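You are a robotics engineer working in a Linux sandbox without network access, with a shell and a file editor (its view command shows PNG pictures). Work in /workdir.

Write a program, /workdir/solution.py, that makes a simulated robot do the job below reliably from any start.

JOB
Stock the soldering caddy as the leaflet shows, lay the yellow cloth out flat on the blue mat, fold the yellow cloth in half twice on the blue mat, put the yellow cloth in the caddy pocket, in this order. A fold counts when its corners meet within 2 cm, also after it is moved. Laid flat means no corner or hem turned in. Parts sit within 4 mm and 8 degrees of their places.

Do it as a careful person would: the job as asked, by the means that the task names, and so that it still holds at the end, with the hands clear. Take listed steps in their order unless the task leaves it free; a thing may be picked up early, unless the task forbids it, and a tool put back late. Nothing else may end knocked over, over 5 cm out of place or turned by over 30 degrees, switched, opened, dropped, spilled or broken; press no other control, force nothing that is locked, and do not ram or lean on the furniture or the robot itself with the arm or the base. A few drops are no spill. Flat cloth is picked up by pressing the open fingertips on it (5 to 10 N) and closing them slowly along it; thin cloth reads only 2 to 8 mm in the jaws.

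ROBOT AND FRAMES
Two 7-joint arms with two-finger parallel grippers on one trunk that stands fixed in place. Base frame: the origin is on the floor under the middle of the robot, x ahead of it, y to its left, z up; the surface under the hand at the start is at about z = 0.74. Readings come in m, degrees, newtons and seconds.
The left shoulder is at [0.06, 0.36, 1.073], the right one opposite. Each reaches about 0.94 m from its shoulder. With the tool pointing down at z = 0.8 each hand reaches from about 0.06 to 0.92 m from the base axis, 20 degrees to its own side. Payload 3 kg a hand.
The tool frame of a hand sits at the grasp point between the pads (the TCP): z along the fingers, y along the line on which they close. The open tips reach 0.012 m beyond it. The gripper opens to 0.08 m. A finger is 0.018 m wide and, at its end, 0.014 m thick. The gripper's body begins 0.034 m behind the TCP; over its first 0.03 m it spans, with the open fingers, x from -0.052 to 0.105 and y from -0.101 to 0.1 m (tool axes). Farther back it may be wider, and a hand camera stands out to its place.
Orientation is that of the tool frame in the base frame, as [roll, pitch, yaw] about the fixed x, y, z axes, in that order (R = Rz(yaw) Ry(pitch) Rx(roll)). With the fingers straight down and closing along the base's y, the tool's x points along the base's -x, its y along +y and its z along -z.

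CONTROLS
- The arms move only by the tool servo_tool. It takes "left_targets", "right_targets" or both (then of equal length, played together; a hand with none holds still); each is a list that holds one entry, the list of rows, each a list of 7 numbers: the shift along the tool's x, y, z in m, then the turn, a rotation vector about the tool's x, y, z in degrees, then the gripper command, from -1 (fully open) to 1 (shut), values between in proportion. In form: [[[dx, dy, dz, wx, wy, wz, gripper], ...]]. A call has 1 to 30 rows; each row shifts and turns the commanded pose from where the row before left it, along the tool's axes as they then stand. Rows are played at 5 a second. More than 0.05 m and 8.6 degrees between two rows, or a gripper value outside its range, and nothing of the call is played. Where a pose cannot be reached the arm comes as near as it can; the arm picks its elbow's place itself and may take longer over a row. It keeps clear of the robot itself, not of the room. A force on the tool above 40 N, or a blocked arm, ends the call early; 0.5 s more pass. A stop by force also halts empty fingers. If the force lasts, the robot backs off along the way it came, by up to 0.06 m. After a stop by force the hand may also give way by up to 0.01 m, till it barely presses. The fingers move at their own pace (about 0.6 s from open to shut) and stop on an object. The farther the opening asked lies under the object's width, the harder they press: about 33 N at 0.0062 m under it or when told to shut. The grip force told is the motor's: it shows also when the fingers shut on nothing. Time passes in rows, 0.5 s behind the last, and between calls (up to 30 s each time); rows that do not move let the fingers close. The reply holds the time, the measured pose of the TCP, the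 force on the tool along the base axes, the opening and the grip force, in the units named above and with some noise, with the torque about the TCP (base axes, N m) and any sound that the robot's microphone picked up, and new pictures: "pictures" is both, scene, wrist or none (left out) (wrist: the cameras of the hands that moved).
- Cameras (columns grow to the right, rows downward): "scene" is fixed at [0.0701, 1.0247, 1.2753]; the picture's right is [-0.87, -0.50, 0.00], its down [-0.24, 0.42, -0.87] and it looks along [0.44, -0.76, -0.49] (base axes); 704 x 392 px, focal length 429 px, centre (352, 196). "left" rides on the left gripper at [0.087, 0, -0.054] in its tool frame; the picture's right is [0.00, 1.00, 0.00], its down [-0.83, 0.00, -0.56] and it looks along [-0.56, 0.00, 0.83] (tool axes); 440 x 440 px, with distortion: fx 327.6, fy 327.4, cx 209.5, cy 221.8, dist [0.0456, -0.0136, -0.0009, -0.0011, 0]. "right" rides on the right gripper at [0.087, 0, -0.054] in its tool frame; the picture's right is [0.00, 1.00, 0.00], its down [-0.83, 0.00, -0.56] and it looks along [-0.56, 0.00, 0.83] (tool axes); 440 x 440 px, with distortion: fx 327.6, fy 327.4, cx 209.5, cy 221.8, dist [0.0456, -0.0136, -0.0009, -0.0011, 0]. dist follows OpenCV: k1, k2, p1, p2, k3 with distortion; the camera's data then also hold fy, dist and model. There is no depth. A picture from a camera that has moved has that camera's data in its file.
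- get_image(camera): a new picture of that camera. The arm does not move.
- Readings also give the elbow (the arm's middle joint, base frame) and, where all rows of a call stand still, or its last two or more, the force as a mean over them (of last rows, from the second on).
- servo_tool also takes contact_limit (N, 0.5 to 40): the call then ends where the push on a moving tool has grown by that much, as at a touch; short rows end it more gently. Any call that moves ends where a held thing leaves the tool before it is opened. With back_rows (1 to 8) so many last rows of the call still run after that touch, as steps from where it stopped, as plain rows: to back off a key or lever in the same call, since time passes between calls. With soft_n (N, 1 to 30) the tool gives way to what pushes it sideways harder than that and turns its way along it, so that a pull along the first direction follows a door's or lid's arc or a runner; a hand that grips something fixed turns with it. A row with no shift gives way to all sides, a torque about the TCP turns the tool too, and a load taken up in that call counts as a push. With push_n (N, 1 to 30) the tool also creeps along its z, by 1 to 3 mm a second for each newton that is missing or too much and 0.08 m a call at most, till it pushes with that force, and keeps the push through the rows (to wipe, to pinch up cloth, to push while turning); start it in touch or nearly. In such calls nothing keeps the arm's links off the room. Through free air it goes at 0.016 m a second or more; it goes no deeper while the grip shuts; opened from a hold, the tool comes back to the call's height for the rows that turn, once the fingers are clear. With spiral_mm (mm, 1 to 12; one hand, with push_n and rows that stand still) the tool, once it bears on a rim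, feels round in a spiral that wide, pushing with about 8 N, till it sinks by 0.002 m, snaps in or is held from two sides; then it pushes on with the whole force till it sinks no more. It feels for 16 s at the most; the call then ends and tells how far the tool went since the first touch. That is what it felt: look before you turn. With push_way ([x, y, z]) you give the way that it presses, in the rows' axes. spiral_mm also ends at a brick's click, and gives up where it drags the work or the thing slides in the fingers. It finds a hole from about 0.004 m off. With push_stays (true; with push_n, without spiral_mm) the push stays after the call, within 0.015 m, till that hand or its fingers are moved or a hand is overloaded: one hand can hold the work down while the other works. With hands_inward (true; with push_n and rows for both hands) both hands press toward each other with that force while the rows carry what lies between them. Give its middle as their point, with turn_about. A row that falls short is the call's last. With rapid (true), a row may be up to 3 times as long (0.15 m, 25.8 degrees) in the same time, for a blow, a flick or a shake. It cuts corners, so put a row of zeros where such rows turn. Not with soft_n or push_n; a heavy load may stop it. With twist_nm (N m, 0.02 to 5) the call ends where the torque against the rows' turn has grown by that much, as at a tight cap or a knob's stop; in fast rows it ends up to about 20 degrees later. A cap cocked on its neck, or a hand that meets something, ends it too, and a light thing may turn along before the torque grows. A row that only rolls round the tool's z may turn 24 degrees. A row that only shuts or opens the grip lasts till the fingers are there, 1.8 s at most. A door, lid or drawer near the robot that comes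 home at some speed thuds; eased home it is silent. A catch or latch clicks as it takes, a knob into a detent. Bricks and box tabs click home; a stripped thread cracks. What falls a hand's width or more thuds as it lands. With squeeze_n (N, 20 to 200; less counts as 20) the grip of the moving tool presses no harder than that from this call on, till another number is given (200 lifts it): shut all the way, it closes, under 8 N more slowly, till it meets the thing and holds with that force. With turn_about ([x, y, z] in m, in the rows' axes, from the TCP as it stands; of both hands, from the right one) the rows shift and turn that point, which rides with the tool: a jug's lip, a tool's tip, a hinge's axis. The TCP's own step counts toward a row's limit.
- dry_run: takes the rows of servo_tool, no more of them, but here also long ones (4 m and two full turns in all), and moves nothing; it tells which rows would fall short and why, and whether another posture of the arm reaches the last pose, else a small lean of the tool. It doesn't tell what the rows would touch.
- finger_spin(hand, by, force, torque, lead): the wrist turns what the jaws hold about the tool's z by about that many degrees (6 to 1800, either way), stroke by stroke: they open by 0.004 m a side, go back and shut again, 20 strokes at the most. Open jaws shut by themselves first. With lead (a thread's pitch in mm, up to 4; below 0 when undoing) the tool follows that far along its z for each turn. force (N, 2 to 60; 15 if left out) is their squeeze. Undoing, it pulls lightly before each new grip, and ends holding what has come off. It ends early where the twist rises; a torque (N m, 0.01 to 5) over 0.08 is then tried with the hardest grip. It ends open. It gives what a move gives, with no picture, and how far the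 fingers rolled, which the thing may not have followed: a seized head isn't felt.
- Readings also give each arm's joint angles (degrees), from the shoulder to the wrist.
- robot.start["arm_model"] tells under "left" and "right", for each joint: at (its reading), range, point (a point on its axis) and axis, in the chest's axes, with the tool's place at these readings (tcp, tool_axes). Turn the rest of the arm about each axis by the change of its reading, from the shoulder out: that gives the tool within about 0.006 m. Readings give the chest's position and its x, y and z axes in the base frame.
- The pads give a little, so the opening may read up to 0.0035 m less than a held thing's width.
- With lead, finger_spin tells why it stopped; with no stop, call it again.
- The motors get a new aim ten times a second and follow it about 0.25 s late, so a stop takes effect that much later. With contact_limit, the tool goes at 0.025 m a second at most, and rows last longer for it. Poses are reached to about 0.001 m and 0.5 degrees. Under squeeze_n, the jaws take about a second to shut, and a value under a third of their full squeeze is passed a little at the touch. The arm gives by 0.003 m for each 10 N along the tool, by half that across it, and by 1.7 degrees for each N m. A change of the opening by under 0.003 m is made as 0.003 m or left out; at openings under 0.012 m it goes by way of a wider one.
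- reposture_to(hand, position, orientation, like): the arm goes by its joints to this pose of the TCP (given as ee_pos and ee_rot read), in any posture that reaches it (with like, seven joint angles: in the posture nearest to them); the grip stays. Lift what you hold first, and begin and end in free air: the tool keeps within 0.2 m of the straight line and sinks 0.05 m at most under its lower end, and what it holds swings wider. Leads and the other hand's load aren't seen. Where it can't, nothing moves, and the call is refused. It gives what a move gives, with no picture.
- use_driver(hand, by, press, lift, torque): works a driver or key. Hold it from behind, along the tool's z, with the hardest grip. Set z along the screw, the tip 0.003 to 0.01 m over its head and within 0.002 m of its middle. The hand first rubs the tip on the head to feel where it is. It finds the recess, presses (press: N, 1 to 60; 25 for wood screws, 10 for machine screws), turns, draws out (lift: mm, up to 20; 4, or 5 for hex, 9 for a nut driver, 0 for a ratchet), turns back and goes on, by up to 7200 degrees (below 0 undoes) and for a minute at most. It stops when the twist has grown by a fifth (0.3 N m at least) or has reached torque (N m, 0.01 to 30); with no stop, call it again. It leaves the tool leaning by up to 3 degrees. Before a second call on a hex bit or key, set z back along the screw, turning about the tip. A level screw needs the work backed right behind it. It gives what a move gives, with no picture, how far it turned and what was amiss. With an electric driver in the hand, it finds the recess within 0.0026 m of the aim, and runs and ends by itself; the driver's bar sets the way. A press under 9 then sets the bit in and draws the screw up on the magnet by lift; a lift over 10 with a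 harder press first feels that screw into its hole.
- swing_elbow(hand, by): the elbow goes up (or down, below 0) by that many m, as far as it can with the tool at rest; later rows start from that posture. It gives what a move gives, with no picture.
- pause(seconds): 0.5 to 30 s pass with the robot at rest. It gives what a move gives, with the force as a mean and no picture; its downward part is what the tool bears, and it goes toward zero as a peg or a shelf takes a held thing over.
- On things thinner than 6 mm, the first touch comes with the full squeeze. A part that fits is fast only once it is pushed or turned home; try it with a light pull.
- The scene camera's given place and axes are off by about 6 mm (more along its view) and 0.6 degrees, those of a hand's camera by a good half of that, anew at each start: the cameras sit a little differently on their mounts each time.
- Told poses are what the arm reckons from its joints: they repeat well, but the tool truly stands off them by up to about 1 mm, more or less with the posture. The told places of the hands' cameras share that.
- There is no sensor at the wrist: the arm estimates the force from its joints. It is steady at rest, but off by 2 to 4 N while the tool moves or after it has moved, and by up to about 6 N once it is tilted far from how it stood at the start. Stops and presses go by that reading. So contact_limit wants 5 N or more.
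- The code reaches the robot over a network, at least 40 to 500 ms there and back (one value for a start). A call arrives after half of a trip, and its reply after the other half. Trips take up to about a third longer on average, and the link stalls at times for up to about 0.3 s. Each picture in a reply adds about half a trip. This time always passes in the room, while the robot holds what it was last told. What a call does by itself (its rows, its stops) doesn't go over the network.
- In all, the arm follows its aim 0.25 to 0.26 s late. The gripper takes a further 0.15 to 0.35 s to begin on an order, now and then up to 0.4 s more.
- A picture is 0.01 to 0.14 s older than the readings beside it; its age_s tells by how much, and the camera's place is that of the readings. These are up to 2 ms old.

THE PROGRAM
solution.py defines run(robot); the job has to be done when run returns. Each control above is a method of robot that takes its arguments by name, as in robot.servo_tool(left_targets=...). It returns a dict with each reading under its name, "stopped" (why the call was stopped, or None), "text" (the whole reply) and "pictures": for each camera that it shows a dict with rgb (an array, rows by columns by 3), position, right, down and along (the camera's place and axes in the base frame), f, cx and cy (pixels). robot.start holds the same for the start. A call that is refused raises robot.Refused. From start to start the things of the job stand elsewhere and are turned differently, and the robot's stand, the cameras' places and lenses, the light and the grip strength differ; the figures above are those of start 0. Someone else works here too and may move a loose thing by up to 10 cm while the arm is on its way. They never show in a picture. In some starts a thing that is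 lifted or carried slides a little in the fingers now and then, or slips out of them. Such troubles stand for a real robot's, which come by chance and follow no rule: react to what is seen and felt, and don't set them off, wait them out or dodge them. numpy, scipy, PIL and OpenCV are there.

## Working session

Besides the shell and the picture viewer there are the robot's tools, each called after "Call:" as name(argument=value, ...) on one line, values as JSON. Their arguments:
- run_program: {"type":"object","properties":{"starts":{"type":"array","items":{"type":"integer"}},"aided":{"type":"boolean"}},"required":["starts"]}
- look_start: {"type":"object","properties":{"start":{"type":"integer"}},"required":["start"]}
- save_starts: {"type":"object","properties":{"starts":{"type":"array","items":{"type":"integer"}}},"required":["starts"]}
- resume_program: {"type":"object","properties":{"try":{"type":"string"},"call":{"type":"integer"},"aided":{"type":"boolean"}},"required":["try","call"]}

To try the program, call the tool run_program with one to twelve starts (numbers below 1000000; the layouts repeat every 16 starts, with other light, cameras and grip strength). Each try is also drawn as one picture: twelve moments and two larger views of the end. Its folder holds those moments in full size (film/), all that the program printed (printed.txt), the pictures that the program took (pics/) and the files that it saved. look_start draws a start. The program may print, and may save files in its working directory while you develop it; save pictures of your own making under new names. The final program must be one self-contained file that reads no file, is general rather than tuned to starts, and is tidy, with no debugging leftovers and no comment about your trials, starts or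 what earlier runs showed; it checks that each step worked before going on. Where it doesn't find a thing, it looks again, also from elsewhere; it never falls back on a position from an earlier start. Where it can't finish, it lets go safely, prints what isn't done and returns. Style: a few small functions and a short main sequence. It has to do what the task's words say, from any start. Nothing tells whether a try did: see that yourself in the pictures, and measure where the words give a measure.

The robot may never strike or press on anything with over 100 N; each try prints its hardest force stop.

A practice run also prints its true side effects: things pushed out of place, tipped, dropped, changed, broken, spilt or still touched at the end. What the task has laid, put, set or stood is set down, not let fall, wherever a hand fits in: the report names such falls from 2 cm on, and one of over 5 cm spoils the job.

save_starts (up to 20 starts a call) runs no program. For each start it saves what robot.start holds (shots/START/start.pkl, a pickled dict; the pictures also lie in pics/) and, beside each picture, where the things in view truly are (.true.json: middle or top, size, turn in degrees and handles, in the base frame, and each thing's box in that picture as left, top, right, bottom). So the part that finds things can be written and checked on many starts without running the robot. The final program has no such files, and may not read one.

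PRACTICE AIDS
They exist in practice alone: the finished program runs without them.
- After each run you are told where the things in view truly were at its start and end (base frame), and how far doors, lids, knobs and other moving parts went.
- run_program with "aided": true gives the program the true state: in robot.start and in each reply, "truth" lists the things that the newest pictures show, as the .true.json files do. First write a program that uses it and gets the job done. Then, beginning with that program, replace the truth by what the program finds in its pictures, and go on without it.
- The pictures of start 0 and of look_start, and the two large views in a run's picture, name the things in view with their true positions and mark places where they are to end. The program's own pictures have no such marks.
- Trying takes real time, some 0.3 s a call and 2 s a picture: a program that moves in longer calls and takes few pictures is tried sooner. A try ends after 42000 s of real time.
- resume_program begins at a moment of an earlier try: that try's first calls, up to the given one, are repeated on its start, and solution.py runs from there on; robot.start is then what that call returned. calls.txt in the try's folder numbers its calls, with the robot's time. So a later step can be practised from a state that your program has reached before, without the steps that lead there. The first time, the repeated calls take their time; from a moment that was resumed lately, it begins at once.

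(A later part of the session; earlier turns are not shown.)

```bash
cd /workdir; cat src/f_cloth.py
```

```text
# ---------------------------------------------------------------- the cloth: taking it and laying it

BITE, GAP, INSET = 0.045, 0.008, 0.009
THICK, RIDGE = 0.002, 0.044
FOLDED_OFF, STOWED_OFF, OPEN_CORNER = 0.007, 0.01, 0.0165
EMPTY, TWOFOLD, PLAIN, FOURFOLD, JAMMED = 0.0009, 0.0018, 0.00205, 0.0029, 0.0075
CURLED, LIPS = np.array([0.005, 0.007, 0.007, 0.007]), np.array([0.0053, 0.0128, 0.0128, 0.0113])
HURRY, TIME_UP = 4000, 7500


class Pinch:
    """A grip on the cloth's edge: one finger on the mat outside it, the other on the cloth."""

    def __init__(self, hand, point, normal, to_partner, layers=1, lean=None, bite=BITE):
        self.hand, self.point, self.normal, self.layers = hand, point, normal, layers
        self.wide, self.floor, self.clear = bite + GAP, 0.0, 0.004
        self.calm, self.least = -0.2, EMPTY
        self.inward = across(normal) * np.sign(across(normal) @ to_partner)
        self.yaw = heading(self.inward)
        if lean is None:
            lean = np.interp(norm(to_partner), [0.13, 0.22], [14 if hand == "left" else 22, 0])
        self.upright = leaned(tool(self.yaw), self.inward, lean)
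        self.R = leaned(self.upright, -normal, 0.4 + 1.6 * layers)
        self.start, self.end = point - normal * (bite - GAP) / 2, point - normal * (bite - 0.006)

    def pose(self, xy, height, turned=0.0, trail=0.0):
        """The pose that has the shut fingertips at a height over the mat; trail swings them to the far side."""
        R = turn(UP, turned) @ turn(np.r_[self.inward * (1 if self.hand == "left" else -1), 0], trail) @ self.upright
        R = in_reach(self.hand, above(xy, height + 0.012), R)[1]
        return above(xy, height + tip_depth(R, 0.002)), R

    def pressing(self, height, shut=0.0):
        """The pose that has the fingertips at a height over the cloth, open or shut by a share."""
        xy = self.start + (self.end - self.start) * shut
        R = in_reach(self.hand, above(xy, self.floor + height + 0.016), self.R)[1]
        return above(xy, self.floor + THICK * self.layers + height + tip_depth(R, self.wide * (1 - shut))), R

    def margin(self, terrain):
        """The least room that the reach, the mat's edge and the things on the bench leave to this grip."""
        p = above(self.start, self.floor + 0.004 + tip_depth(self.R, self.wide))
        wrist = abs(nearest(self.yaw - easy_yaw(self.hand, p), 0))
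        reach = min(reach_left(self.hand, above(xy, 0.014), self.R) for xy in (self.start, self.end))
        on_mat = (self.point + self.normal * (GAP + 0.014) - terrain.bench.corner)[0] + 0.008
        room = min(terrain.room_for_hand((p + np.r_[self.end - self.start, 0] * s, self.R), self.wide * (1 - s)) for s in (0, 0.4, 0.8))
        return min(reach + 0.01, on_mat, (150 - wrist) / 1000, self.stretch() - self.calm, room - 0.005)

    def stretch(self):
        """How far the arm is out beyond the folded postures in which a pressing hand chatters."""
        return norm(self.end - 0.21 * self.R[:2, 2] - SHOULDER[self.hand][:2]) - 0.47


class Ridge(Pinch):
    """A grip with both fingers on the cloth, which rises between them along the line to the other hand."""

    def __init__(self, hand, point, to_partner, layers, leans):
        super().__init__(hand, point, across(unit(to_partner)), to_partner, layers)
        self.start = self.end = point
        self.wide, self.calm, self.least = RIDGE, 0.02, TWOFOLD
        for lean in leans:
            self.R = self.upright = leaned(tool(self.yaw), to_partner, lean)
            if self.stretch() > 0.06:
                break


class HemRidge(Ridge):
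    """The left hand's ridge at the hems of two layers: it lands flat on the upper one, and then tips onto the lower one."""

    def __init__(self, hem, to_partner):
        super().__init__("left", hem - to_partner * 0.001, to_partner, 2, [-1])
        self.upright, self.calm, self.least = leaned(self.R, to_partner, 23), 0.18, FOURFOLD


class Lip(Pinch):
    """A grip on both faces of a hem that stands up; the fingers pass over one that lies flat."""

    def __init__(self, corners, index, height, side_hem):
        hand, corner = HANDS[index // 2], corners[index]
        inward = unit(corners[index ^ 1 if side_hem else 3 - index] - corner)
        normal = across(inward) * np.sign(across(inward) @ (corner - corners.mean(0)))
        super().__init__(hand, corner + inward * 0.013, normal, inward)
        self.start = self.end = self.point - normal * 0.014
        self.R = self.upright = tool(self.yaw + 180 * (abs(nearest(self.yaw - easy_yaw(hand, corner), 0)) > 135))
        self.wide, self.clear = 0.04, np.interp(height, [0.005, 0.01], [0.0028, 0.004])


class Spine(Pinch):
    """A grip on both faces of the folded cloth's spine, which stands up: the inner finger just over the cloth, the outer one lower."""

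    def __init__(self, hand, point, normal, to_partner, lean, clear=0.002):
        super().__init__(hand, point, normal, to_partner, 4, lean, 0.027)
        self.clear, self.least = clear, FOURFOLD + (0.0003 if hand == "left" else -0.00015)
        self.R = leaned(self.upright, -normal, np.degrees((0.0065 + clear) / (self.wide + 0.014)))

    def pressing(self, height, shut=0.0):
        return super().pressing(height - (self.wide * (1 - shut) + 0.014) * abs(self.R[2, 1]), shut)


def edge_grips(left, right, outward, kind=Pinch, leans=(None, None), **options):
    """Both hands' grips on the edge between two corners."""
    along = unit(left - right)
    left, right = left - along * INSET, right + along * INSET
    return [kind("left", left, outward, right - left, lean=leans[0], **options),
            kind("right", right, outward, left - right, lean=leans[1], **options)]


def sheet_grips(corners):
    """Both ends of the open cloth's middle line."""
    left, right = corners[:2].mean(0), corners[2:].mean(0)
    way = unit(right - left)
    return [Ridge("left", left + way * 0.018, way, 1, [0]), Ridge("right", right - way * 0.018, -way, 1, [0, 8, 15, 22])]


def strip_grips(hem, spine):
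    """Both ends of the strip's middle line."""
    way = unit(spine - hem)
    return [HemRidge(hem, way), Ridge("right", spine - way * 0.012, -way, 2, [24])]


def stack_grips(corners, **options):
    """Both ends of the folded cloth's near edge."""
    return edge_grips(corners[0], corners[3], across(unit(corners[0] - corners[3])), Spine, (5, 24), **options)


def elbow_room(grips):
    return min(arms_apart(*((above(xy, 0.014), g.upright) for g, xy in zip(grips, places)))
               for places in ([g.start for g in grips], [g.end for g in grips]))


def come_over(rig, grips):
    """Brings the open hands just over their grips, the left one from its own side."""
    if all(g.hand == "left" for g in grips):
        rig.travel("right", *RIGHT_REST)
    for g in grips[::-1]:
        p = g.pressing(0.12)[0]
        aside = [0, 0.12, 0.03] if g.hand == "left" and len(grips) > 1 else 0
        if not rig.go({g.hand: [in_reach(g.hand, p + aside, g.R) + (g.wide,)]}):
            return False
    return rig.go({g.hand: [g.pressing(height) for height in (0.08, 0.065, 0.035, 0.02, 0.012, 0.008)] for g in grips})


def stroke(rig, grip, shift, tip):
    """Presses the left hand down, while it slides inward or tips about its fingertips."""
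    (p, R), steps = rig.pose("left"), np.clip(np.arange(8) / 5, 0, 1)
    axes = [leaned(R, grip.inward, tip * s) for s in steps]
    track = [(p + (R - S)[:, 2] * 0.012 + np.r_[grip.inward * shift * s, 0], S, grip.wide) for s, S in zip(steps, axes)]
    rig.play({"left": track}, push_n=7, squeeze_n=200)


def hem_shown(rig, grip):
    """How far the cloth reaches out behind the middles of the left fingertips, beside each of them."""
    view, (p, R), behind = rig.view("left"), rig.pose("left"), np.arange(0.04, -0.02, -0.0005)
    tips = [above(p + R @ [0, side * 0.016, 0.012], 0) for side in (1, -1)]
    on_cloth = [sample(yellow(view), view.pixels(tip - np.outer(behind, np.r_[grip.inward, 0]))) > 0.5 for tip in tips]
    log("  hem shown", np.array([max(behind[seen], default=-0.02) for seen in on_cloth]) * 1000, rig.now["t"])  #DEV
    return np.array([max(behind[seen], default=-0.02) for seen in on_cloth])


def land_on_hem(rig, grip):
    """Sets the left fingertips down with their middles on the hem."""
    for attempt in range(3):
        stroke(rig, grip, 0, 0)
        off = hem_shown(rig, grip).mean() + 0.0005
        if abs(off) < 0.0025 or attempt == 2:
            return
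        grip.start = grip.end = grip.start - grip.inward * off
        rig.go({"left": [raised(rig.pose("left"), 0.015), grip.pressing(0.015), grip.pressing(0.008)]})


def bare_lower_hem(rig, grip):
    """Slides the top layer back till enough of the hem below it shows, and tips the fingers onto that; tells whether it showed."""
    slid, more = 0.0, 0.011
    land_on_hem(rig, grip)
    while more > 0.002 and slid < 0.021:
        stroke(rig, grip, more, 0)
        slid, more = slid + more, min(0.0125 - hem_shown(rig, grip).min(), 0.007)
    stroke(rig, grip, *((-slid, 0) if more > 0.003 else (0, 23)))
    grip.start, grip.end, grip.R = rig.pose("left")[0][:2], rig.pose("left")[0][:2], rig.pose("left")[1]
    return more <= 0.003


def slide_back(rig, grip):
    """Holds the ridge lightly, and draws its outer layer back out to the hem of the inner one; goes in again if it has lost that."""
    (p, R), inward, light = raised(rig.pose("left"), 0.002), np.r_[grip.inward, 0], rig.width("left") + 0.003
    for start, end, opening in ((0, -0.008, light), (-0.008, -0.004, 0.009), (-0.004, 0, 0.009)):
        steps = [(start, opening)] * 4 + [(s, opening) for s in np.linspace(start, end, 5)] + [(end, opening)] + [(end, 0)] * 4
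        rig.play({"left": [(p + inward * s, R, opening) for s, opening in steps]})
        say(rig, "slid back %.3f" % end)  #DEV
        if rig.width("left") > FOURFOLD:
            return


def gather(rig, grips):
    """Presses the open fingers on the cloth and shuts them slowly; an arm that would chatter presses by its own give."""
    hands, least = [g.hand for g in grips], 0.01 + THICK * grips[-1].layers
    push, give = {"push_n": 7}, 0
    if min(g.stretch() for g in grips) < 0.015:
        push, give = {}, 0.0018
        for g in grips:
            rig.play({g.hand: [g.pressing(height) + (g.wide,) for height in np.arange(0.007, -0.004, -0.001)]}, contact_limit=6)
            log("  touched", g.hand, (rig.pose(g.hand)[0] - g.pressing(0)[0])[2], rig.now[g.hand + "_ft_force"])  #DEV
    for attempt in range(3):
        wide = min(grips[0].wide, max(rig.width(hand) for hand in hands))
        openings = np.r_[[wide] * 6, np.arange(wide - 0.0045, least + 0.001, -0.0045), [least] * 2]
        late = np.r_[wide, wide, openings[:-2]]
        rows = list(zip((wide - late) / 2, np.interp(late, [0.016, 0.028], [0, give]), openings))
        stop = rig.play({g.hand: [(rig.pose(g.hand)[0] + np.r_[unit(g.end - g.start) * s, -down], rig.pose(g.hand)[1], opening)
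                                  for s, down, opening in rows] for g in grips}, squeeze_n=200, **push)
        if not push: say(rig, "  gathered", hands)  #DEV
        if not stop or max(rig.width(hand) for hand in hands) < 0.02:
            break
    rig.play({hand: [(*raised(rig.pose(hand), 0.001), 0)] * 4 for hand in hands})
    if isinstance(grips[0], HemRidge): say(rig, "shut inside")  #DEV


def set_on(rig, grips):
    """Brings the hands to their grips; at a double hem the left one goes first, and bares the lower layer."""
    if isinstance(grips[0], HemRidge):
        return come_over(rig, grips[:1]) and bare_lower_hem(rig, grips[0]) and come_over(rig, grips[1:])
    return come_over(rig, grips)


def pinch_up(rig, grips):
    """Takes the cloth by these grips; lets go again unless all hands hold all its layers."""
    hands = [g.hand for g in grips]
    if set_on(rig, grips):
        gather(rig, grips)
        for g in grips:
            if rig.width(g.hand) < g.least and rig.go({g.hand: [g.pressing(up) + (g.wide,) for up in (0.012, 0.02, 0.02, 0.012, 0.008)]}):
                log("  REGRIP", g.hand)  #DEV
                gather(rig, [g])
        if isinstance(grips[0], HemRidge) and rig.width("left") > FOURFOLD:
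            slide_back(rig, grips[0])
        say(rig, "pinched %s %d stretch %s" % (type(grips[0]).__name__, grips[-1].layers, np.round([g.stretch() for g in grips], 2)), hands)  #DEV
        if all(rig.width(g.hand) > g.least for g in grips):
            return True
    log("  PINCH FAILED")  #DEV
    back_off(rig, hands)
    return False


def take_by_faces(rig, grips):
    """Shuts the fingers just over the cloth, on an edge that stands up; gives the grips that hold it."""
    if not come_over(rig, grips):
        return []
    shares = np.r_[0, np.linspace(0, 1, 8), 1, 1, 1]
    rig.play({g.hand: [g.pressing(g.clear, late) + (g.wide * (1 - s),) for s, late in zip(shares, np.r_[0, shares])] for g in grips})
    say(rig, "lip grip %d" % grips[0].layers, [g.hand for g in grips])  #DEV
    return [g for g in grips if rig.width(g.hand) > g.least]


def back_off(rig, hands):
    rig.play({hand: [(*raised(rig.pose(hand), up), 0.04) for up in (0.003, 0.004, 0.005, 0.02, 0.05, 0.09)] for hand in hands})


class Carry:
    """The hands that hold the cloth; they move as one, given by their middle and the heading along the held edge."""

    def __init__(self, rig, grips):
        self.rig, self.grips, self.hands = rig, grips, [g.hand for g in grips]
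        places = [rig.pose(g.hand)[0][:2] if rig else g.end for g in grips]
        self.start, self.half = np.mean(places, 0), norm(places[0] - places[-1]) / 2
        self.line = nearest(heading(places[0] - places[-1] if self.half else across(grips[0].normal)), 80)

    def poses(self, middle, height, line, trail=0):
        return [g.pose(middle + toward(line) * self.half * side, height, line - self.line, trail) for g, side in zip(self.grips, (1, -1))]

    def move(self, stages, speed, **options):
        stop = self.rig.move(dict(zip(self.hands, zip(*(self.poses(*stage) for stage in stages)))), speed, **options)
        if stop and "left the tool" not in stop:
            raise Snagged

    def lift(self, over, to, height, line):
        """Peels the cloth off the mat and takes it, hanging, to a place."""
        over = (self.start + over) / 2
        stages = [(self.start, 0.04, self.line), (over, height * 0.7, self.line)]
        stages += [(over + (to - over) * s, height + 0.02, self.line + (line - self.line) * s) for s in (0.2, 0.4, 0.6, 0.8, 1)]
        self.move(stages + [(to, height, line)] * 3, 0.18, pictures=PICS)

    def tighten(self, middle, height, line, most):
        """Parts the hands, each by so much at the most, till the cloth between them is taut."""
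        track, before = [], self.half
        for self.half in np.arange(before, np.clip(0.139, before, before + most) + 0.003, 0.0017):
            track.append([pose + (self.rig.opening[hand],) for hand, pose in zip(HANDS, self.poses(middle, height, line))])
< truncated lines 284-432 >
...aws the cloth out by its best tip."""
    grips = []
    for i, grip in tip_grips(shape, shape.is_folded()):
        worth = shape.corner(i)[1] + 8 * norm(shape[i] - shape.middle) - sum(norm(shape[i] - p) < 0.06 for p in tried)
        worth += 0.2 * (grip.hand == "right") - abs(nearest(grip.yaw - easy_yaw(grip.hand, above(shape[i], 0)), 0)) / 1000
        grips.append((worth + 30 * min(grip.margin(terrain), 0) - 2 * (grip.margin(terrain) < 0) + 6 * min(grip.stretch(), 0), grip))
    grip = max(grips, key=lambda pair: pair[0])[1]
    log("  sweep", grip.hand, grip.point, shape.is_folded())  #DEV
    return tried[-2:] + [draw_out(rig, terrain.bench, shape, grip)]


def fetch_back(rig, terrain, shape):
    """Draws cloth that lies on the caddy or its board back onto the mat."""
    spots = [shape.middle + (point - shape.middle) * s for point in shape.ring[::20] for s in (0.2, 0.5, 0.7)]
    grips = [Ridge("right", spot, toward(yaw), 4, [0]) for spot in spots for yaw in (0, 45, 90)]
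    for grip in grips:
        grip.floor = terrain.heights[terrain.cell(grip.point)] - MAT
    log("  fetch back")  #DEV
    return [draw_out(rig, terrain.bench, shape, max(grips, key=lambda grip: grip.margin(terrain)))]


def beside(shape, tip, side):
    """The place on the outline next to a tip at which to grip it, and the outward normal there."""
    point, normal = shape.line(tip + 2 * side, tip + 14 * side)
    return point + across(normal) * side * (INSET - 0.016), normal


def spread_choices(shape):
    """Pairs of places on the outline to lift the cloth by, each with its worth; the first is at a corner, at best both are."""
    looks = {i: shape.corner(i)[1] for i in shape.tips}
    for i, s, k in itertools.product(shape.tips, (-1, 1), range(60, 200)):
        j = i + k * s
        length, other = norm(shape[j] - shape[i]), looks.get(j % len(shape.ring))
        if other is not None and -0.06 < length - SIDE < 0.015:
            doubt = 40 * shape.waviness(i, j) + 30 * abs(k * STEP - SIDE) + 200 * max(length - 0.29, 0)
            odds = np.exp(0.6 * (looks[i] + other) + 1.5 * shape.area / SIDE ** 2 - 0.2 - doubt)
            yield 3.5 * odds / (1 + odds) - 0.3, beside(shape, i, s), beside(shape, j, -s)
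        elif k % 4 == 0 and 0.14 < length < 0.28 and shape.waviness(j - 14, j + 14) < 0.008:
            worth = 1.5 * looks[i] - 2 * abs(length - 0.22) - 10 * shape.waviness(j - 14, j + 14)
            yield worth - 5 * shape.waviness(i, j), beside(shape, i, s), shape.line(j - 9, j + 9)


def plan_spread(terrain, shape, tried, least):
    """The best two grips that the hands can take, and the hand that has the corner; open cloth lies flatter if taken by a far edge."""
    plans, far = [], np.interp(shape.area / SIDE ** 2, [0.8, 0.88], [0.3, 2])
    for (worth, *places), hands in itertools.product(spread_choices(shape), (HANDS, HANDS[::-1])):
        apart = places[0][0] - places[1][0]
        grips = sorted((Pinch(h, *place, apart * s) for h, place, s in zip(hands, places, (-1, 1))), key=lambda g: g.hand)
        line = nearest(heading(grips[0].end - grips[1].end), 80)
        if -5 < line < 182:
            worth -= abs(line - 90) / 400 + sum(0.25 * (norm(g.point - p) < 0.05) for g in grips for p in tried)
            worth += 0.15 * (hands[0] == "left") + far * all(g.normal @ toward(line - 90) > 0 for g in grips)
            plans.append((worth + 4 * sum(min(g.stretch(), 0) for g in grips), grips, hands[0]))
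    for worth, grips, lead in sorted(plans, key=lambda plan: -plan[0]):
        if worth > least and min(g.margin(terrain) for g in grips) > -0.003 and elbow_room(grips) > 0.068:
            log("  plan", worth, lead, np.array([g.point for g in grips]), elbow_room(grips))  #DEV
            return grips, lead


def spread(rig, shape, places, tried, grips, lead):
    """Lifts the cloth with both hands till it hangs free, and lays it down from far to near."""
    if not pinch_up(rig, grips):
        return tried + [g.point for g in grips] * 2
    carry, (middle, u), length = Carry(rig, grips), places[0], SIDE - BITE
    carry.lift(shape.middle, middle + u * 0.1, length + 0.04, heading(u) + 90)
    carry.tighten(middle + u * 0.1, length + 0.04, heading(u) + 90, 0.07)
    rest = max(SIDE / 2 - INSET - carry.half - 0.015, 0)
    middle, u = places[bool(rest > 0 and lead == "left")]
    end, line = middle - u * (length - SIDE / 2) + across(u) * (rest if lead == "left" else -rest), heading(u) + 90
    length += min(rest, 0.025)
    carry.move([(end + u * (length - 0.03), length + 0.035, line)] * 3, 0.18)
    carry.lay(end + u * length, -u, length, line)
    carry.move([(end, 0.005, line)], 0.1)
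    log("  laid flipped", carry.is_flipped(-u, line), "rest", rest, lead)  #DEV
    carry.let_go(-u, carry.is_flipped(-u, line))
    return [rig.pose(hand)[0][:2] for hand in HANDS]


# Stages of bending a hem over and back: how far the hands have gone, how high they are, and how far their tips trail.
BENDING_OVER = (0.005, 0.025, 0), (0.05, 0.055, 8), (0.1, 0.055, 18), (0.135, 0.03, 20), (0.165, 0.015, 18), (0.19, 0.009, 8), (0.2, 0.009, -5)
BENDING_BACK = (0.185, 0.025, 0), (0.12, 0.065, 0), (0.05, 0.055, 0), (0.005, 0.025, 0), (-0.004, 0.017, 0)


def bend_over(rig, terrain, grips):
    """Bends the held hem over the cloth as sharply as the room allows, keeps it so for a while, and lays it back."""
    carry, u = Carry(rig, grips), -grips[0].normal
    way = u if len(grips) > 1 else 0.7 * u + 0.4 * grips[0].inward
    side = np.sign(across(grips[0].inward) @ u) * (1 if grips[0].hand == "right" else -1)

    def stage(ahead, height, trail):
        return carry.start + way * ahead, height, carry.line, trail * side

    bends = [stage(0.2, 0.009, trail) for trail in (-24, -18, -12, -5)]
    bend = next((b for b in bends if min(terrain.room_for_hand(pose, 0.002) for pose in carry.poses(*b)) > 0.002), bends[-1])
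    log("  BEND", abs(bend[3]), 5, grips[0].sideways)  #DEV
    carry.move([stage(*step) for step in BENDING_OVER] + [bend] * 25 + [stage(*step) for step in BENDING_BACK], 0.12)
    carry.let_go(np.zeros(2), False, 0.04)


def uncurl(rig, terrain, grips):
    """Takes the ends of a hem by their faces and bends them the other way; gives the grips that found a plain hem standing up."""
    grips = [g for g in grips if terrain.room_for_hand(g.pressing(g.clear), g.wide) > 0.002]
    if all(g.hand == "right" for g in grips):
        park(rig, terrain.bench, "left")
    held = [g for g in take_by_faces(rig, grips) if rig.width(g.hand) < PLAIN] if grips else []
    for g in set(grips) - set(held):
        back_off(rig, [g.hand])
        park(rig, terrain.bench, g.hand)
    if held:
        bend_over(rig, terrain, held)
    return held


def outline_lack(shape, u):
    """By how much (m) the outline misses that of flat cloth."""
    return max(shape.flaw() - 0.0125, *(shape.shortfalls(shape.corners(u)) - [0.0125, 0.023, 0.0125, 0.023]))


def flatten_corners(rig, terrain, shape, u):
    """Uncurls the corners that stand up, by the side hem where the other one gives no hold; gives the shape, and whether it lies flat."""
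    shape, misses = look_at_cloth(rig, terrain.bench, shape.middle), np.zeros(4, int)
    for look in range(4):
        corners = shape.corners(u)
        heights = corner_heights(rig, terrain.bench, shape, corners)
        curled = (heights > (LIPS if look else CURLED) + leeway(rig)) & (shape.missing(corners) < 0.022) & (misses < 2)
        log("  gate", shape.flaw(), shape.shortfalls(corners), heights, look, misses)  #DEV
        if look == 3 or not curled.any():
            break
        groups = [[i for i in ends if curled[i] and not misses[i]] for ends in ([1, 2], [0, 3])]
        for group in filter(None, groups + [[i] for i in range(4) if curled[i] and misses[i]]):
            grips = [Lip(corners, i, heights[i], misses[i]) for i in group]
            for g, i in zip(grips, group): g.sideways = misses[i]  #DEV
            if misses[group[0]]: log("  SIDEWAYS", group)  #DEV
            held = uncurl(rig, terrain, grips)
            misses[group] += [g not in held for g in grips]
        shape = look_at_cloth(rig, terrain.bench, shape.middle)
        if outline_lack(shape, u) > leeway(rig) + 0.002:
            log("  hopeless", shape.flaw(), shape.shortfalls(shape.corners(u)))  #DEV
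            break
    return shape, max(outline_lack(shape, u), *(heights - LIPS)) < leeway(rig)


def lay_flat(rig, terrain, places):
    """Works the cloth open step by step; gives its corners once it lies flat where it can be folded."""
    tried, areas, u = [], [], places[0][1]
    while rig.now["t"] < TIME_UP:
        shape = look_at_cloth(rig, terrain.bench)
        if shape.flaw() < 0.036:
            shape, flat = flatten_corners(rig, terrain, shape, u)
            log("  FLAT", flat, min(grip_margins(terrain, sheet_grips(shape.corners(u)))), rig.now["t"])  #DEV
            if flat and min(grip_margins(terrain, sheet_grips(shape.corners(u)))) > -0.004:
                return shape.corners(u)
        areas.append(shape.area / SIDE ** 2)
        stuck = len(areas) > 2 and max(areas[-2:]) < min(areas[-3] + 0.03, 0.8)
        plan = areas[-1] > 0.3 and len(areas) < 10 and not shape.is_folded() and plan_spread(terrain, shape, tried, 1.1 if stuck else -0.1)
        if plan:
            tried = spread(rig, shape, places, tried, *plan)
        elif shape.middle[1] > terrain.bench.corner[1] + 0.02:
            tried, areas = fetch_back(rig, terrain, look_at_cloth(rig, terrain.bench, terrain.bench.pocket, 0.02)), []
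        else:
            tried, areas = sweep(rig, terrain, shape, tried), []
    raise Unfinished("the time ran out before the cloth was folded neatly")


# ---------------------------------------------------------------- the cloth: folding it

# Stages of laying the cloth down: how far the hands are ahead of the hems' place, how high, and how far their tips trail.
FIRST_FOLD = (-0.053, 0.1375, 0), (-0.01, 0.1175, 0), (0.1005, 0.03, 0), (0.1275, 0.008, 0)
SECOND_FOLD = (-0.079, 0.1375, 0), (-0.039, 0.1175, 10), (0.066, 0.055, 26), (0.119, 0.036, 28), (0.121, 0.022, 15), (0.122, 0.012, 0)
STOWING = (-0.068, 0.157, 0), (-0.02, 0.145, 10), (0.04, 0.09, 24), (0.083, 0.058, 28), (0.121, 0.041, 28), (0.123, 0.033, 15), (0.124, 0.026, 0)


def drape(rig, grips, hem, way, stages):
    """Lifts the cloth by a ridge till its halves hang together, and drags them along a way as it lays them down."""
    carry, line = Carry(rig, grips), nearest(heading(way) + 90, 80, 180)
    start, height = hem + way * (stages[0][0] - 0.003), stages[0][1] + 0.008
    carry.lift(carry.start, start, height, line)
    carry.tighten(start, height, line, 0.06 * carry.half)
    gaps("hanging")  #DEV
    stages = [(hem + way * ahead, height, line, trail) for ahead, height, trail in stages]
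    carry.move(stages[:3], 0.12)
    gaps("comb")  #DEV
    carry.move(stages[3:], 0.08, pictures=PICS)
    gaps("draped")  #DEV
    carry.let_go(way, False, 0.045)


def fold_once(rig, corners, place):
    """Folds the flat cloth into a strip; tells whether the hands got hold of it."""
    grips, (middle, u) = sheet_grips(corners), place
    aimed(grips)  #DEV
    if not pinch_up(rig, grips):
        return False
    drape(rig, grips, middle + across(u) * SIDE / 4, -across(u), FIRST_FOLD)
    return True


def fold_again(rig, bench, strip, place):
    """Folds the strip into a square if its layers match; tells whether the hands got hold of both."""
    for attempt in range(2):
        shape = look_at_cloth(rig, bench, strip[0], 0.003)
        gaps("ONCE")  #DEV
        if shape.mismatch(strip[1], SIDE, SIDE / 2) > FOLDED_OFF + leeway(rig):
            return False
        corners, (middle, u) = shape.corners(strip[1]), place
        way = -across(unit(corners[1] - corners[0]))
        inside = corners[:2].mean(0) + way * SIDE / 4
        grips = strip_grips(shape.edge(inside, -way), shape.edge(inside, way))
        if pinch_up(rig, grips):
            drape(rig, grips, middle + u * SIDE / 4, -u, SECOND_FOLD)
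            return True
    return False


def take_stack(rig, corners, **options):
    """Takes the folded cloth by the faces of its spine; gives the grips if both hands hold it."""
    grips = stack_grips(corners, **options)
    if len(take_by_faces(rig, grips)) == 2 and max(rig.width(hand) for hand in HANDS) < JAMMED:
        return grips
    back_off(rig, HANDS)


def lay_in_pocket(rig, bench, grips, middle):
    """Lifts the folded cloth and draws it into the pocket over the far rim, which combs its layers back."""
    carry, hem = Carry(rig, grips), bench.pocket + [0.07, -0.004]
    carry.lift(middle, hem - [STOWING[0][0], 0], 0.19, 90)
    gaps("carried")  #DEV
    carry.move([(hem - [ahead, 0], height, 90, trail) for ahead, height, trail in STOWING], 0.1, pictures=PICS)
    gaps("down")  #DEV
    carry.let_go(toward(180), False, 0.028)


def into_pocket(rig, bench, place):
    """Puts the cloth into the pocket if it is folded neatly; tells whether it lies there as neatly."""
    for attempt in range(3):
        shape = look_at_cloth(rig, bench, place[0], 0.005)
        gaps("TWICE")  #DEV
        if shape.mismatch(place[1], SIDE / 2, SIDE / 2) > FOLDED_OFF + leeway(rig):
            return False
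        corners = shape.corners(place[1])
        if corner_heights(rig, bench, shape, corners, ["right"])[1] > OPEN_CORNER + leeway(rig):
            return False
        grips = take_stack(rig, corners, clear=0.002 - 0.002 * attempt)
        if grips:
            gaps("stack")  #DEV
            lay_in_pocket(rig, bench, grips, shape.middle)
            shape = look_at_cloth(rig, bench, bench.pocket, HOLE_FLOOR - MAT + 0.005)
            gaps("POCKET")  #DEV
            log("  inside", abs(shape.ring - bench.pocket).max())  #DEV
            inside = abs(shape.ring - bench.pocket).max() < 0.108
            return inside and shape.mismatch(toward(0), SIDE / 2, SIDE / 2) < STOWED_OFF + leeway(rig)
    return False


def stow_cloth(rig, bench):
    """Lays the cloth flat, folds it twice and puts it into the pocket; begins anew where the layers don't match."""
    look_at_cloth(rig, bench)
    terrain = Terrain(bench, bench.solids(), 10)
    rig.keep_off = terrain.keep_off
    flat = best_place(terrain, range(0, 31, 5), flat_margins)
    aslant = best_place(terrain, range(10, 31, 10), aslant_margins)
    strip = best_place(terrain, range(35, 66, 5), functools.partial(strip_margins, flat=flat))
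    stack = best_place(terrain, range(0, 41, 10), stack_margins, 0.27)
    while True:
        try:
            corners = lay_flat(rig, terrain, (flat, aslant))
            if fold_once(rig, corners, strip) and fold_again(rig, bench, strip, stack) and into_pocket(rig, bench, stack):
                return
        except Snagged:
            log("  SNAGGED", rig.now["t"])  #DEV
            clear_hands(rig)
```

```bash
cd /workdir; cat src/d_bench.py src/d_find.py src/g_main.py; ls runs/057_start907 runs/057_start907/pics | head -30; ls runs/057_start907/pics | wc -l
```

```text
# ---------------------------------------------------------------- the bench

CELL = 0.002
LEVELS = MAT + 0.0001 + np.r_[np.arange(0, 0.11, 0.002), np.arange(0.11, 0.28, 0.01)]
FIXTURES = [box((-0.135, -0.285, -0.032), (0.135, 0.215, -0.022)), box((-0.106, -0.271, -0.03), (0.106, 0.065, -0.018)),
            box((-0.122, -0.285, -0.03), (0.122, -0.27, -0.012)), box((-0.122, 0.06, -0.03), (0.122, 0.082, -0.012)),
            box((-0.106, -0.064, -0.02), (0.106, 0.065, 0)), box((-0.106, -0.271, -0.02), (0.106, -0.264, 0)),
            box((-0.106, -0.271, -0.02), (-0.1, 0, 0)), box((0.1, -0.271, -0.02), (0.106, 0, 0)),
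            box((0.025, -0.82, -0.032), (0.3, -0.775, 0.015)), box((-0.2, -0.82, -0.032), (0.3, -0.797, 0.015))]
SHELF = np.array([0.25, 0.11, 0.285])


class Bench:
    """Where the caddy and the parts are, and where the mat has been seen to be free."""

    def __init__(self, caddy, parts, views):
        self.caddy, self.parts = caddy, parts
        board = placed(np.mgrid[-0.12:0.12:0.005, 0.085:0.205:0.005, -0.022:-0.021].reshape(3, -1).T, caddy)
        self.grey = np.nanmedian(np.vstack([sample(view.rgb, view.pixels(board), np.nan) for view in views]), 0)
        self.grid = np.mgrid[-0.36:0.46:CELL, -0.8:0.66:CELL, 0:1][..., 0].transpose(1, 2, 0) + above(caddy[0], 0)
        self.free = self.grid[..., 0] < caddy[0][0] + np.where(self.grid[..., 1] < caddy[0][1] - 0.66, 0.28, 0.15)
        self.corner, self.pocket = placed(np.array([[-0.185, -0.285, 0], [0, -0.164, 0]]), caddy)[:, :2]

    def note(self, view):
        self.free |= sample((blue(view) | yellow(view)) & ~view.covered_by(view.fingers, 3), view.pixels(self.grid)) > 0.5
        return classify(view, self.parts, self.grey)

    def cells(self, points):
        return (points[..., :2] - self.grid[0, 0, :2]) / CELL

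    def footprint(self, corners):
        mask = np.zeros(self.free.shape, np.uint8)
        return cv2.fillConvexPoly(mask, cv2.convexHull(np.int32(self.cells(corners)[:, ::-1] * 16)), 1, shift=4) > 0

    def solids(self, but=()):
        return [solid for part in self.parts if part.pose and part not in but for solid in part.at()]

    def heights(self, solids, sides):
        """The height of everything on the bench; what is not known is taken to rise like the leaflet, its sides so many times steeper."""
        for solid in solids:
            self.free |= cv2.dilate(np.uint8(self.footprint(solid)), np.ones((7, 7))) > 0
        patches = ndimage.label(self.free)[0]
        heights = MAT + np.clip(2.7 * CELL * (ndimage.distance_transform_edt(patches != patches[0, 0], (1, sides)) - 1), 0, 0.265)
        for solid in [placed(corners, self.caddy) for corners in FIXTURES] + solids:
            faces, under = ConvexHull(solid).equations, self.footprint(solid)
            faces = faces[faces[:, 2] > 0.05]
            heights[under] = np.maximum(heights[under], ((self.grid[under][:, :2] @ faces[:, :2].T + faces[:, 3]) / -faces[:, 2]).min(1))
        return heights

    def under_shelf(self, pose):
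        """Whether the hand keeps clear of the wall shelf behind the board."""
        return not (placed(placed(PALM_SKIN, pose), inverse(self.caddy)) > SHELF).all(1).any()

    def seat(self, part, yaw):
        return compose(self.caddy, (np.r_[part.hole, HOLE_FLOOR - CADDY_TOP + part.size[2] / 2], turn(UP, yaw)))


def skin(solids, step):
    """Points all over the faces of convex solids."""
    weights = np.array([(a, b, 40 - a - b) for a in range(41) for b in range(41 - a)]) / 40
    points = np.vstack([weights @ corners[face] for corners in solids for face in ConvexHull(corners).simplices])
    return points[np.unique(np.round(points / step), axis=0, return_index=True)[1]]


PALM_SKIN = skin(PALM, 0.008)
FINGER_SKIN = skin([box((-0.009, 0, -0.008), (0.009, 0.014, 0.012)), box((-0.0105, 0.005, -0.034), (0.0105, 0.027, -0.008))], 0.003)


class Terrain:
    """The room that the bench leaves to a hand that comes straight down."""

    def __init__(self, bench, solids, sides=1):
        self.bench, self.heights = bench, bench.heights(solids, sides)
        gaps = [cv2.distanceTransform(np.uint8(self.heights < z), cv2.DIST_L2, 5) * CELL for z in LEVELS]
        self.gaps = np.array([0 * gaps[0]] + gaps, np.float32)

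    def cell(self, points):
        return tuple(np.clip(np.int32(self.bench.cells(points) + 0.5), 0, np.array(self.heights.shape) - 1).T)

    def room(self, points):
        """The level distance from each point to anything that is as high."""
        return self.gaps[(np.searchsorted(LEVELS, points[:, 2]), *self.cell(points))] - CELL / 2

    def room_for_hand(self, pose, opening):
        finger = FINGER_SKIN + [0, opening / 2, 0]
        return min(self.room(placed(np.r_[finger, finger * [1, -1, 1]], raised(pose, -0.001))).min(),
                   self.room(placed(PALM_SKIN, raised(pose, -0.003))).min() - 0.005)

    def keep_off(self, p, R):
        """The place, drawn back as far as it takes to keep the gripper's body off the things on the bench."""
        places, palm = p + np.arange(0, 0.3, 0.005)[:, None] * [-1, 0, 0.3], PALM_SKIN @ R.T - 0.003 * UP
        q = next((q for q in places if self.room(q + palm).min() > 0.003), p)  #DEV
        if norm(q - p) > 0.001 and p[2] < MAT + 0.06: log("  KEPT OFF", p, q - p)  #DEV
        return next((q for q in places if self.room(q + palm).min() > 0.003), p)
# ---------------------------------------------------------------- finding the parts

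def tints(rgb):
    r, g, b = np.moveaxis(np.float32(rgb), -1, 0)
    total = r + g + b + 0.6
    return np.stack([(r - b) / total, 0.6 * (2 * g - r - b) / total, 0.13 * np.log(total)], -1)


def classify(view, parts, grey):
    """Notes for each pixel the name of the part whose colour it has."""
    names, colours = zip(*[(part.name, c) for part in parts for c in part.colours], *[("", c) for c in BACKGROUNDS])
    known = tints(colours)
    nearest_colour = np.argmax(tints(view.rgb / grey) @ known.T - (known ** 2).sum(1) / 2, -1)
    nearest_colour[np.median(view.rgb, 2) > 243] = names.index("cleaner bottle")
    view.masks = {name: np.isin(nearest_colour, [i for i, n in enumerate(names) if n == name]) for name in set(names)}
    return view


def likeness(view, part, others):
    """1 where the picture has the part's colour, 0 where it has not, and nan where something may hide the part."""
    nearer = [o for o in others if o.pose and o is not part and (not part.pose or norm(o.pose[0] - view.at) < norm(part.pose[0] - view.at))]
    gap = np.ones((int(0.021 * view.scale(part.pose[0] if part.pose else above(view.at, 0))) | 1,) * 2)
    own = cv2.morphologyEx(np.uint8(view.masks[part.name]), cv2.MORPH_CLOSE, gap) > 0
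    hidden = view.covered_by(view.fingers, 2) | view.covered_by([s for o in nearer for s in o.at()], 1) & ~own
    return np.where(hidden, np.nan, blurred(own, 0.7))


def likely_places(views, likes, part, around):
    """The few places where the pictures agree on a patch of the part's colour and size."""
    grid = np.mgrid[-0.2:0.3:0.006, -0.3:0.54:0.006, 0.755:0.81:0.017].transpose(1, 2, 3, 0) + [*around[:2], 0]
    votes = 0
    for view, like in zip(views, likes):
        sigma, like = 0.25 * part.size.mean() * view.scale(around), np.nan_to_num(like)
        votes = votes + np.sqrt(sample(np.maximum(blurred(like, sigma) - 0.8 * blurred(like, 2.5 * sigma), 0), view.pixels(grid)))
    votes = votes.max(2)
    peaks = (votes * (votes == ndimage.maximum_filter(votes, 15))).ravel()
    return [grid[:, :, 0].reshape(-1, 3)[i] for i in np.argsort(-peaks)[:4] if peaks[i] > 0.6 * peaks.max()]


def attitudes(part):
    """The ways in which a part can stand or lie."""
    rests = [np.eye(3), turn([1, 0, 0], 90)] + [turn([0, 1, 0], 90)] * part.is_box
    even = part.is_box or len(part.solids) == 1
    yaws = range(0, 180 if even else 360, 15)
    return [turn(UP, yaw) @ R for i, R in enumerate(rests) for yaw in (yaws if i or part.is_box else [0])]


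def match(view, like, solids, middle, shifts):
    """How well the solids, shifted in several ways, fill a patch of their colour and leave none round them."""
    inner = view.covered_by(solids)
    x, y, w, h = cv2.boundingRect(np.uint8(inner))
    if not w:
        return np.zeros(len(shifts))
    inner = np.pad(np.uint8(inner[y:y + h, x:x + w]), 5)
    rim = cv2.dilate(inner, np.ones((11, 11))) - cv2.dilate(inner, np.ones((3, 3)))
    patch = np.pad(like, 45, constant_values=np.nan)[y:y + h + 90, x:x + w + 90]
    scores = cv2.matchTemplate(np.float32(np.nan_to_num(patch - 0.4)), np.float32(inner), cv2.TM_CCORR)
    scores -= 0.6 * cv2.matchTemplate(np.float32(np.nan_to_num(patch)), np.float32(rim), cv2.TM_CCORR)
    return sample(scores, view.pixels(middle + shifts) - view.pixels(middle) + 40) / view.scale(middle) ** 2


def rough_poses(views, likes, part, place):
    """The part's two likeliest poses near a place."""
    shifts, found = np.mgrid[-0.024:0.025:0.003, -0.024:0.025:0.003, 0:0.036:0.005].reshape(3, -1).T, []
    for R in attitudes(part):
        p = above(place, part.depth(R))
        scores = sum(match(view, like, part.at((p, R)), p, shifts) for view, like in zip(views, likes))
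        found.append((scores.max(), (p + shifts[np.argmax(scores)], R)))
    return [pose for _, pose in sorted(found, key=lambda pair: -pair[0])[:2]]


def refine(views, likes, part, pose, freedom, reaches, axes=np.eye(3)):
    """The pose, changed along and about the axes as far as freedom lets it, that fits the part's outline to the pictures."""
    x = np.zeros(6)

    def moved(x):
        p, R = shifted(pose, ((x * freedom).reshape(2, 3) @ axes.T).ravel())
        return p, R if part.is_box else swing(pose[1][:, 2], R[:, 2]) @ pose[1]

    def misfits(x):
        p, R = moved(x)
        return [misfit(v, p + (points - now[0]) @ now[1] @ R.T, *rest) for v, (points, *rest) in zip(views, marks)]

    for reach in reaches:
        now = moved(x)
        marks = [edges(view, like, part.at(now), reach) for view, like in zip(views, likes)]
        x = best_fit(misfits, x, reach)
    weights = np.concatenate([mark[3] for mark in marks])
    return moved(x), (weights * np.exp(-(np.concatenate(misfits(x)) / (weights + 1e-6)) ** 2)).sum() / max(len(weights), 30 * len(views))


def at_rest(part, pose):
    """The nearest pose in which the part has a face or its side level on the mat, the board or the caddy."""
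    p, R = pose
    axis = R[:, np.argmax(abs(R[2]))] if part.is_box else R[:, 2] if abs(R[2, 2]) > 0.7 else unit(UP - R[2, 2] * R[:, 2])
    R = swing(axis * np.sign(axis[2]), UP) @ R
    level = min((MAT, BOARD, CADDY_TOP), key=lambda z: abs(z + part.depth(R) - p[2]))
    return np.r_[p[:2], level + part.depth(R)], R


WELL_SEEN = 0.4
ANY_WAY = np.array([0.02, 0.02, 0.02, 0.4, 0.4, 0.4])
ON_THE_LEVEL = np.array([0.02, 0.02, 0, 0, 0, 0.4])


def settle(views, likes, part, pose):
    """The best fit near a rough pose: level, unless the pictures clearly show the part tilted."""
    free = refine(views, likes, part, pose, ANY_WAY, (8, 6, 4, 3, 2))
    level = refine(views, likes, part, at_rest(part, pose), ON_THE_LEVEL, (6, 3, 2))
    levelled = refine(views, likes, part, at_rest(part, free[0]), ON_THE_LEVEL, (3, 2))
    sunk = max(MAT + part.depth(free[0][1]) - free[0][0][2] - 0.002, 0)
    return max((free[0], free[1] - 0.08 - 60 * sunk), level, levelled, key=lambda fit: fit[1])


def locate(views, part, others, caddy):
    """Finds a part's pose in several pictures, on the caddy only if it is nowhere else; tells how well it fits, too."""
    part.pose, body = None, placed(box((-0.122, -0.285, -0.022), (0.122, 0.082, 0)), caddy)
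    likes, fits = [likeness(view, part, others) for view in views], [(None, 0.25)]
    for searched in ([np.where(v.covered_by([body]), np.nan, like) for v, like in zip(views, likes)], likes):
        fits += [settle(views, likes, part, pose) for place in likely_places(views, searched, part, caddy[0])
                 for pose in rough_poses(views, searched, part, place)]
        if max(support for _, support in fits) > WELL_SEEN:
            break
    return max(fits, key=lambda fit: fit[1])


def top_mark(view, like, part, pose):
    """How clearly a picture shows a box's label or a lid's seam where this pose has it."""
    eye, (wide, deep, tall) = (view.at - pose[0]) @ pose[1], part.size
    if part.is_box:
        spots = np.array([[(x * wide, np.sign(eye[1]) * deep / 2, z * tall) for x in np.linspace(-0.35, 0.35, 15)] for z in (0.2, 0.27, -0.2, -0.27)])
        shades = sample(view.rgb[..., 1] + 0 * like, view.pixels(placed(spots, pose)), np.nan) + 20
        return np.nan_to_num(np.log(shades[:2].sum(0) / shades[2:].sum(0))).mean() * max(abs(unit(eye)[1]) - 0.2, 0) / 3
    spots = np.array([circle(wide / 2, tall / 2 - part.lid + z) for z in np.arange(-0.0025, 0.0026, 0.0005)])
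    facing = spots[0, :, :2] @ unit(eye[:2]) > wide / 3
    shades = sample(view.rgb.max(2) + 0 * like, view.pixels(placed(spots[:, facing], pose)), np.nan) + 1
    return np.median(np.nan_to_num((shades[:-4] + shades[4:]) / 2 / shades[2:-2] - 1), 1).max()


def find_top(views, likes, part):
    """Turns the pose of a box or can end for end, as its label or lid tells; in doubt it is taken to be upright."""
    turns = (0, 180, 90, 270)[:4 if part.is_box and part.size[2] < 1.2 * part.size[0] else 2]
    if part.is_box or part.lid:
        poses = [(part.pose[0], part.pose[1] @ turn([0, 1, 0], a)) for a in turns]
        marks = np.array([sum(top_mark(*seen, part, pose) for seen in zip(views, likes)) + 0.03 * pose[1][2, 2] for pose in poses])
        if views: log("  top", part.name, marks.round(3), part.sure)  #DEV
        marks[0] += part.sure
        part.pose, part.sure = poses[np.argmax(marks)], np.diff(np.sort(marks))[-1]
# ---------------------------------------------------------------- the job

def clear_hands(rig):
    """Sets down whatever the hands still hold, and takes them up."""
    holding = [hand for hand in HANDS if rig.opening[hand] < 0.015 and rig.width(hand) > EMPTY]
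    if holding:
        rig.move({hand: [(above(rig.pose(hand)[0], 0.025), None)] for hand in holding}, 0.05, contact_limit=7)
        rig.play({hand: [(*rig.pose(hand), rig.width(hand) + 0.02)] * 3 for hand in holding})
    rig.lift(HANDS, CRUISE)


def run(robot):
    rig, undone = Rig(robot), ["stocking the caddy", "laying out, folding and stowing the cloth"]
    try:
        bench = meet_bench(rig)
        stock(rig, bench)
        undone.pop(0)
        stow_cloth(rig, bench)
    except (Unfinished, robot.Refused) as why:
        print("Not done: %s (%s)." % ("; ".join(undone), why))
        clear_hands(rig)
runs/057_start907:
calls.txt
film
film.png
pics
printed.txt
solution.py

runs/057_start907/pics:
000_left.json
000_left.png
000_right.json
000_right.png
000_scene.json
000_scene.png
006_left.json
006_left.png
008_left.json
008_left.png
011_left.json
011_left.png
013_left.json
013_left.png
017_left.json
017_left.png
020_left.json
020_left.png
024_left.json
024_left.png
030_right.json
1316
```

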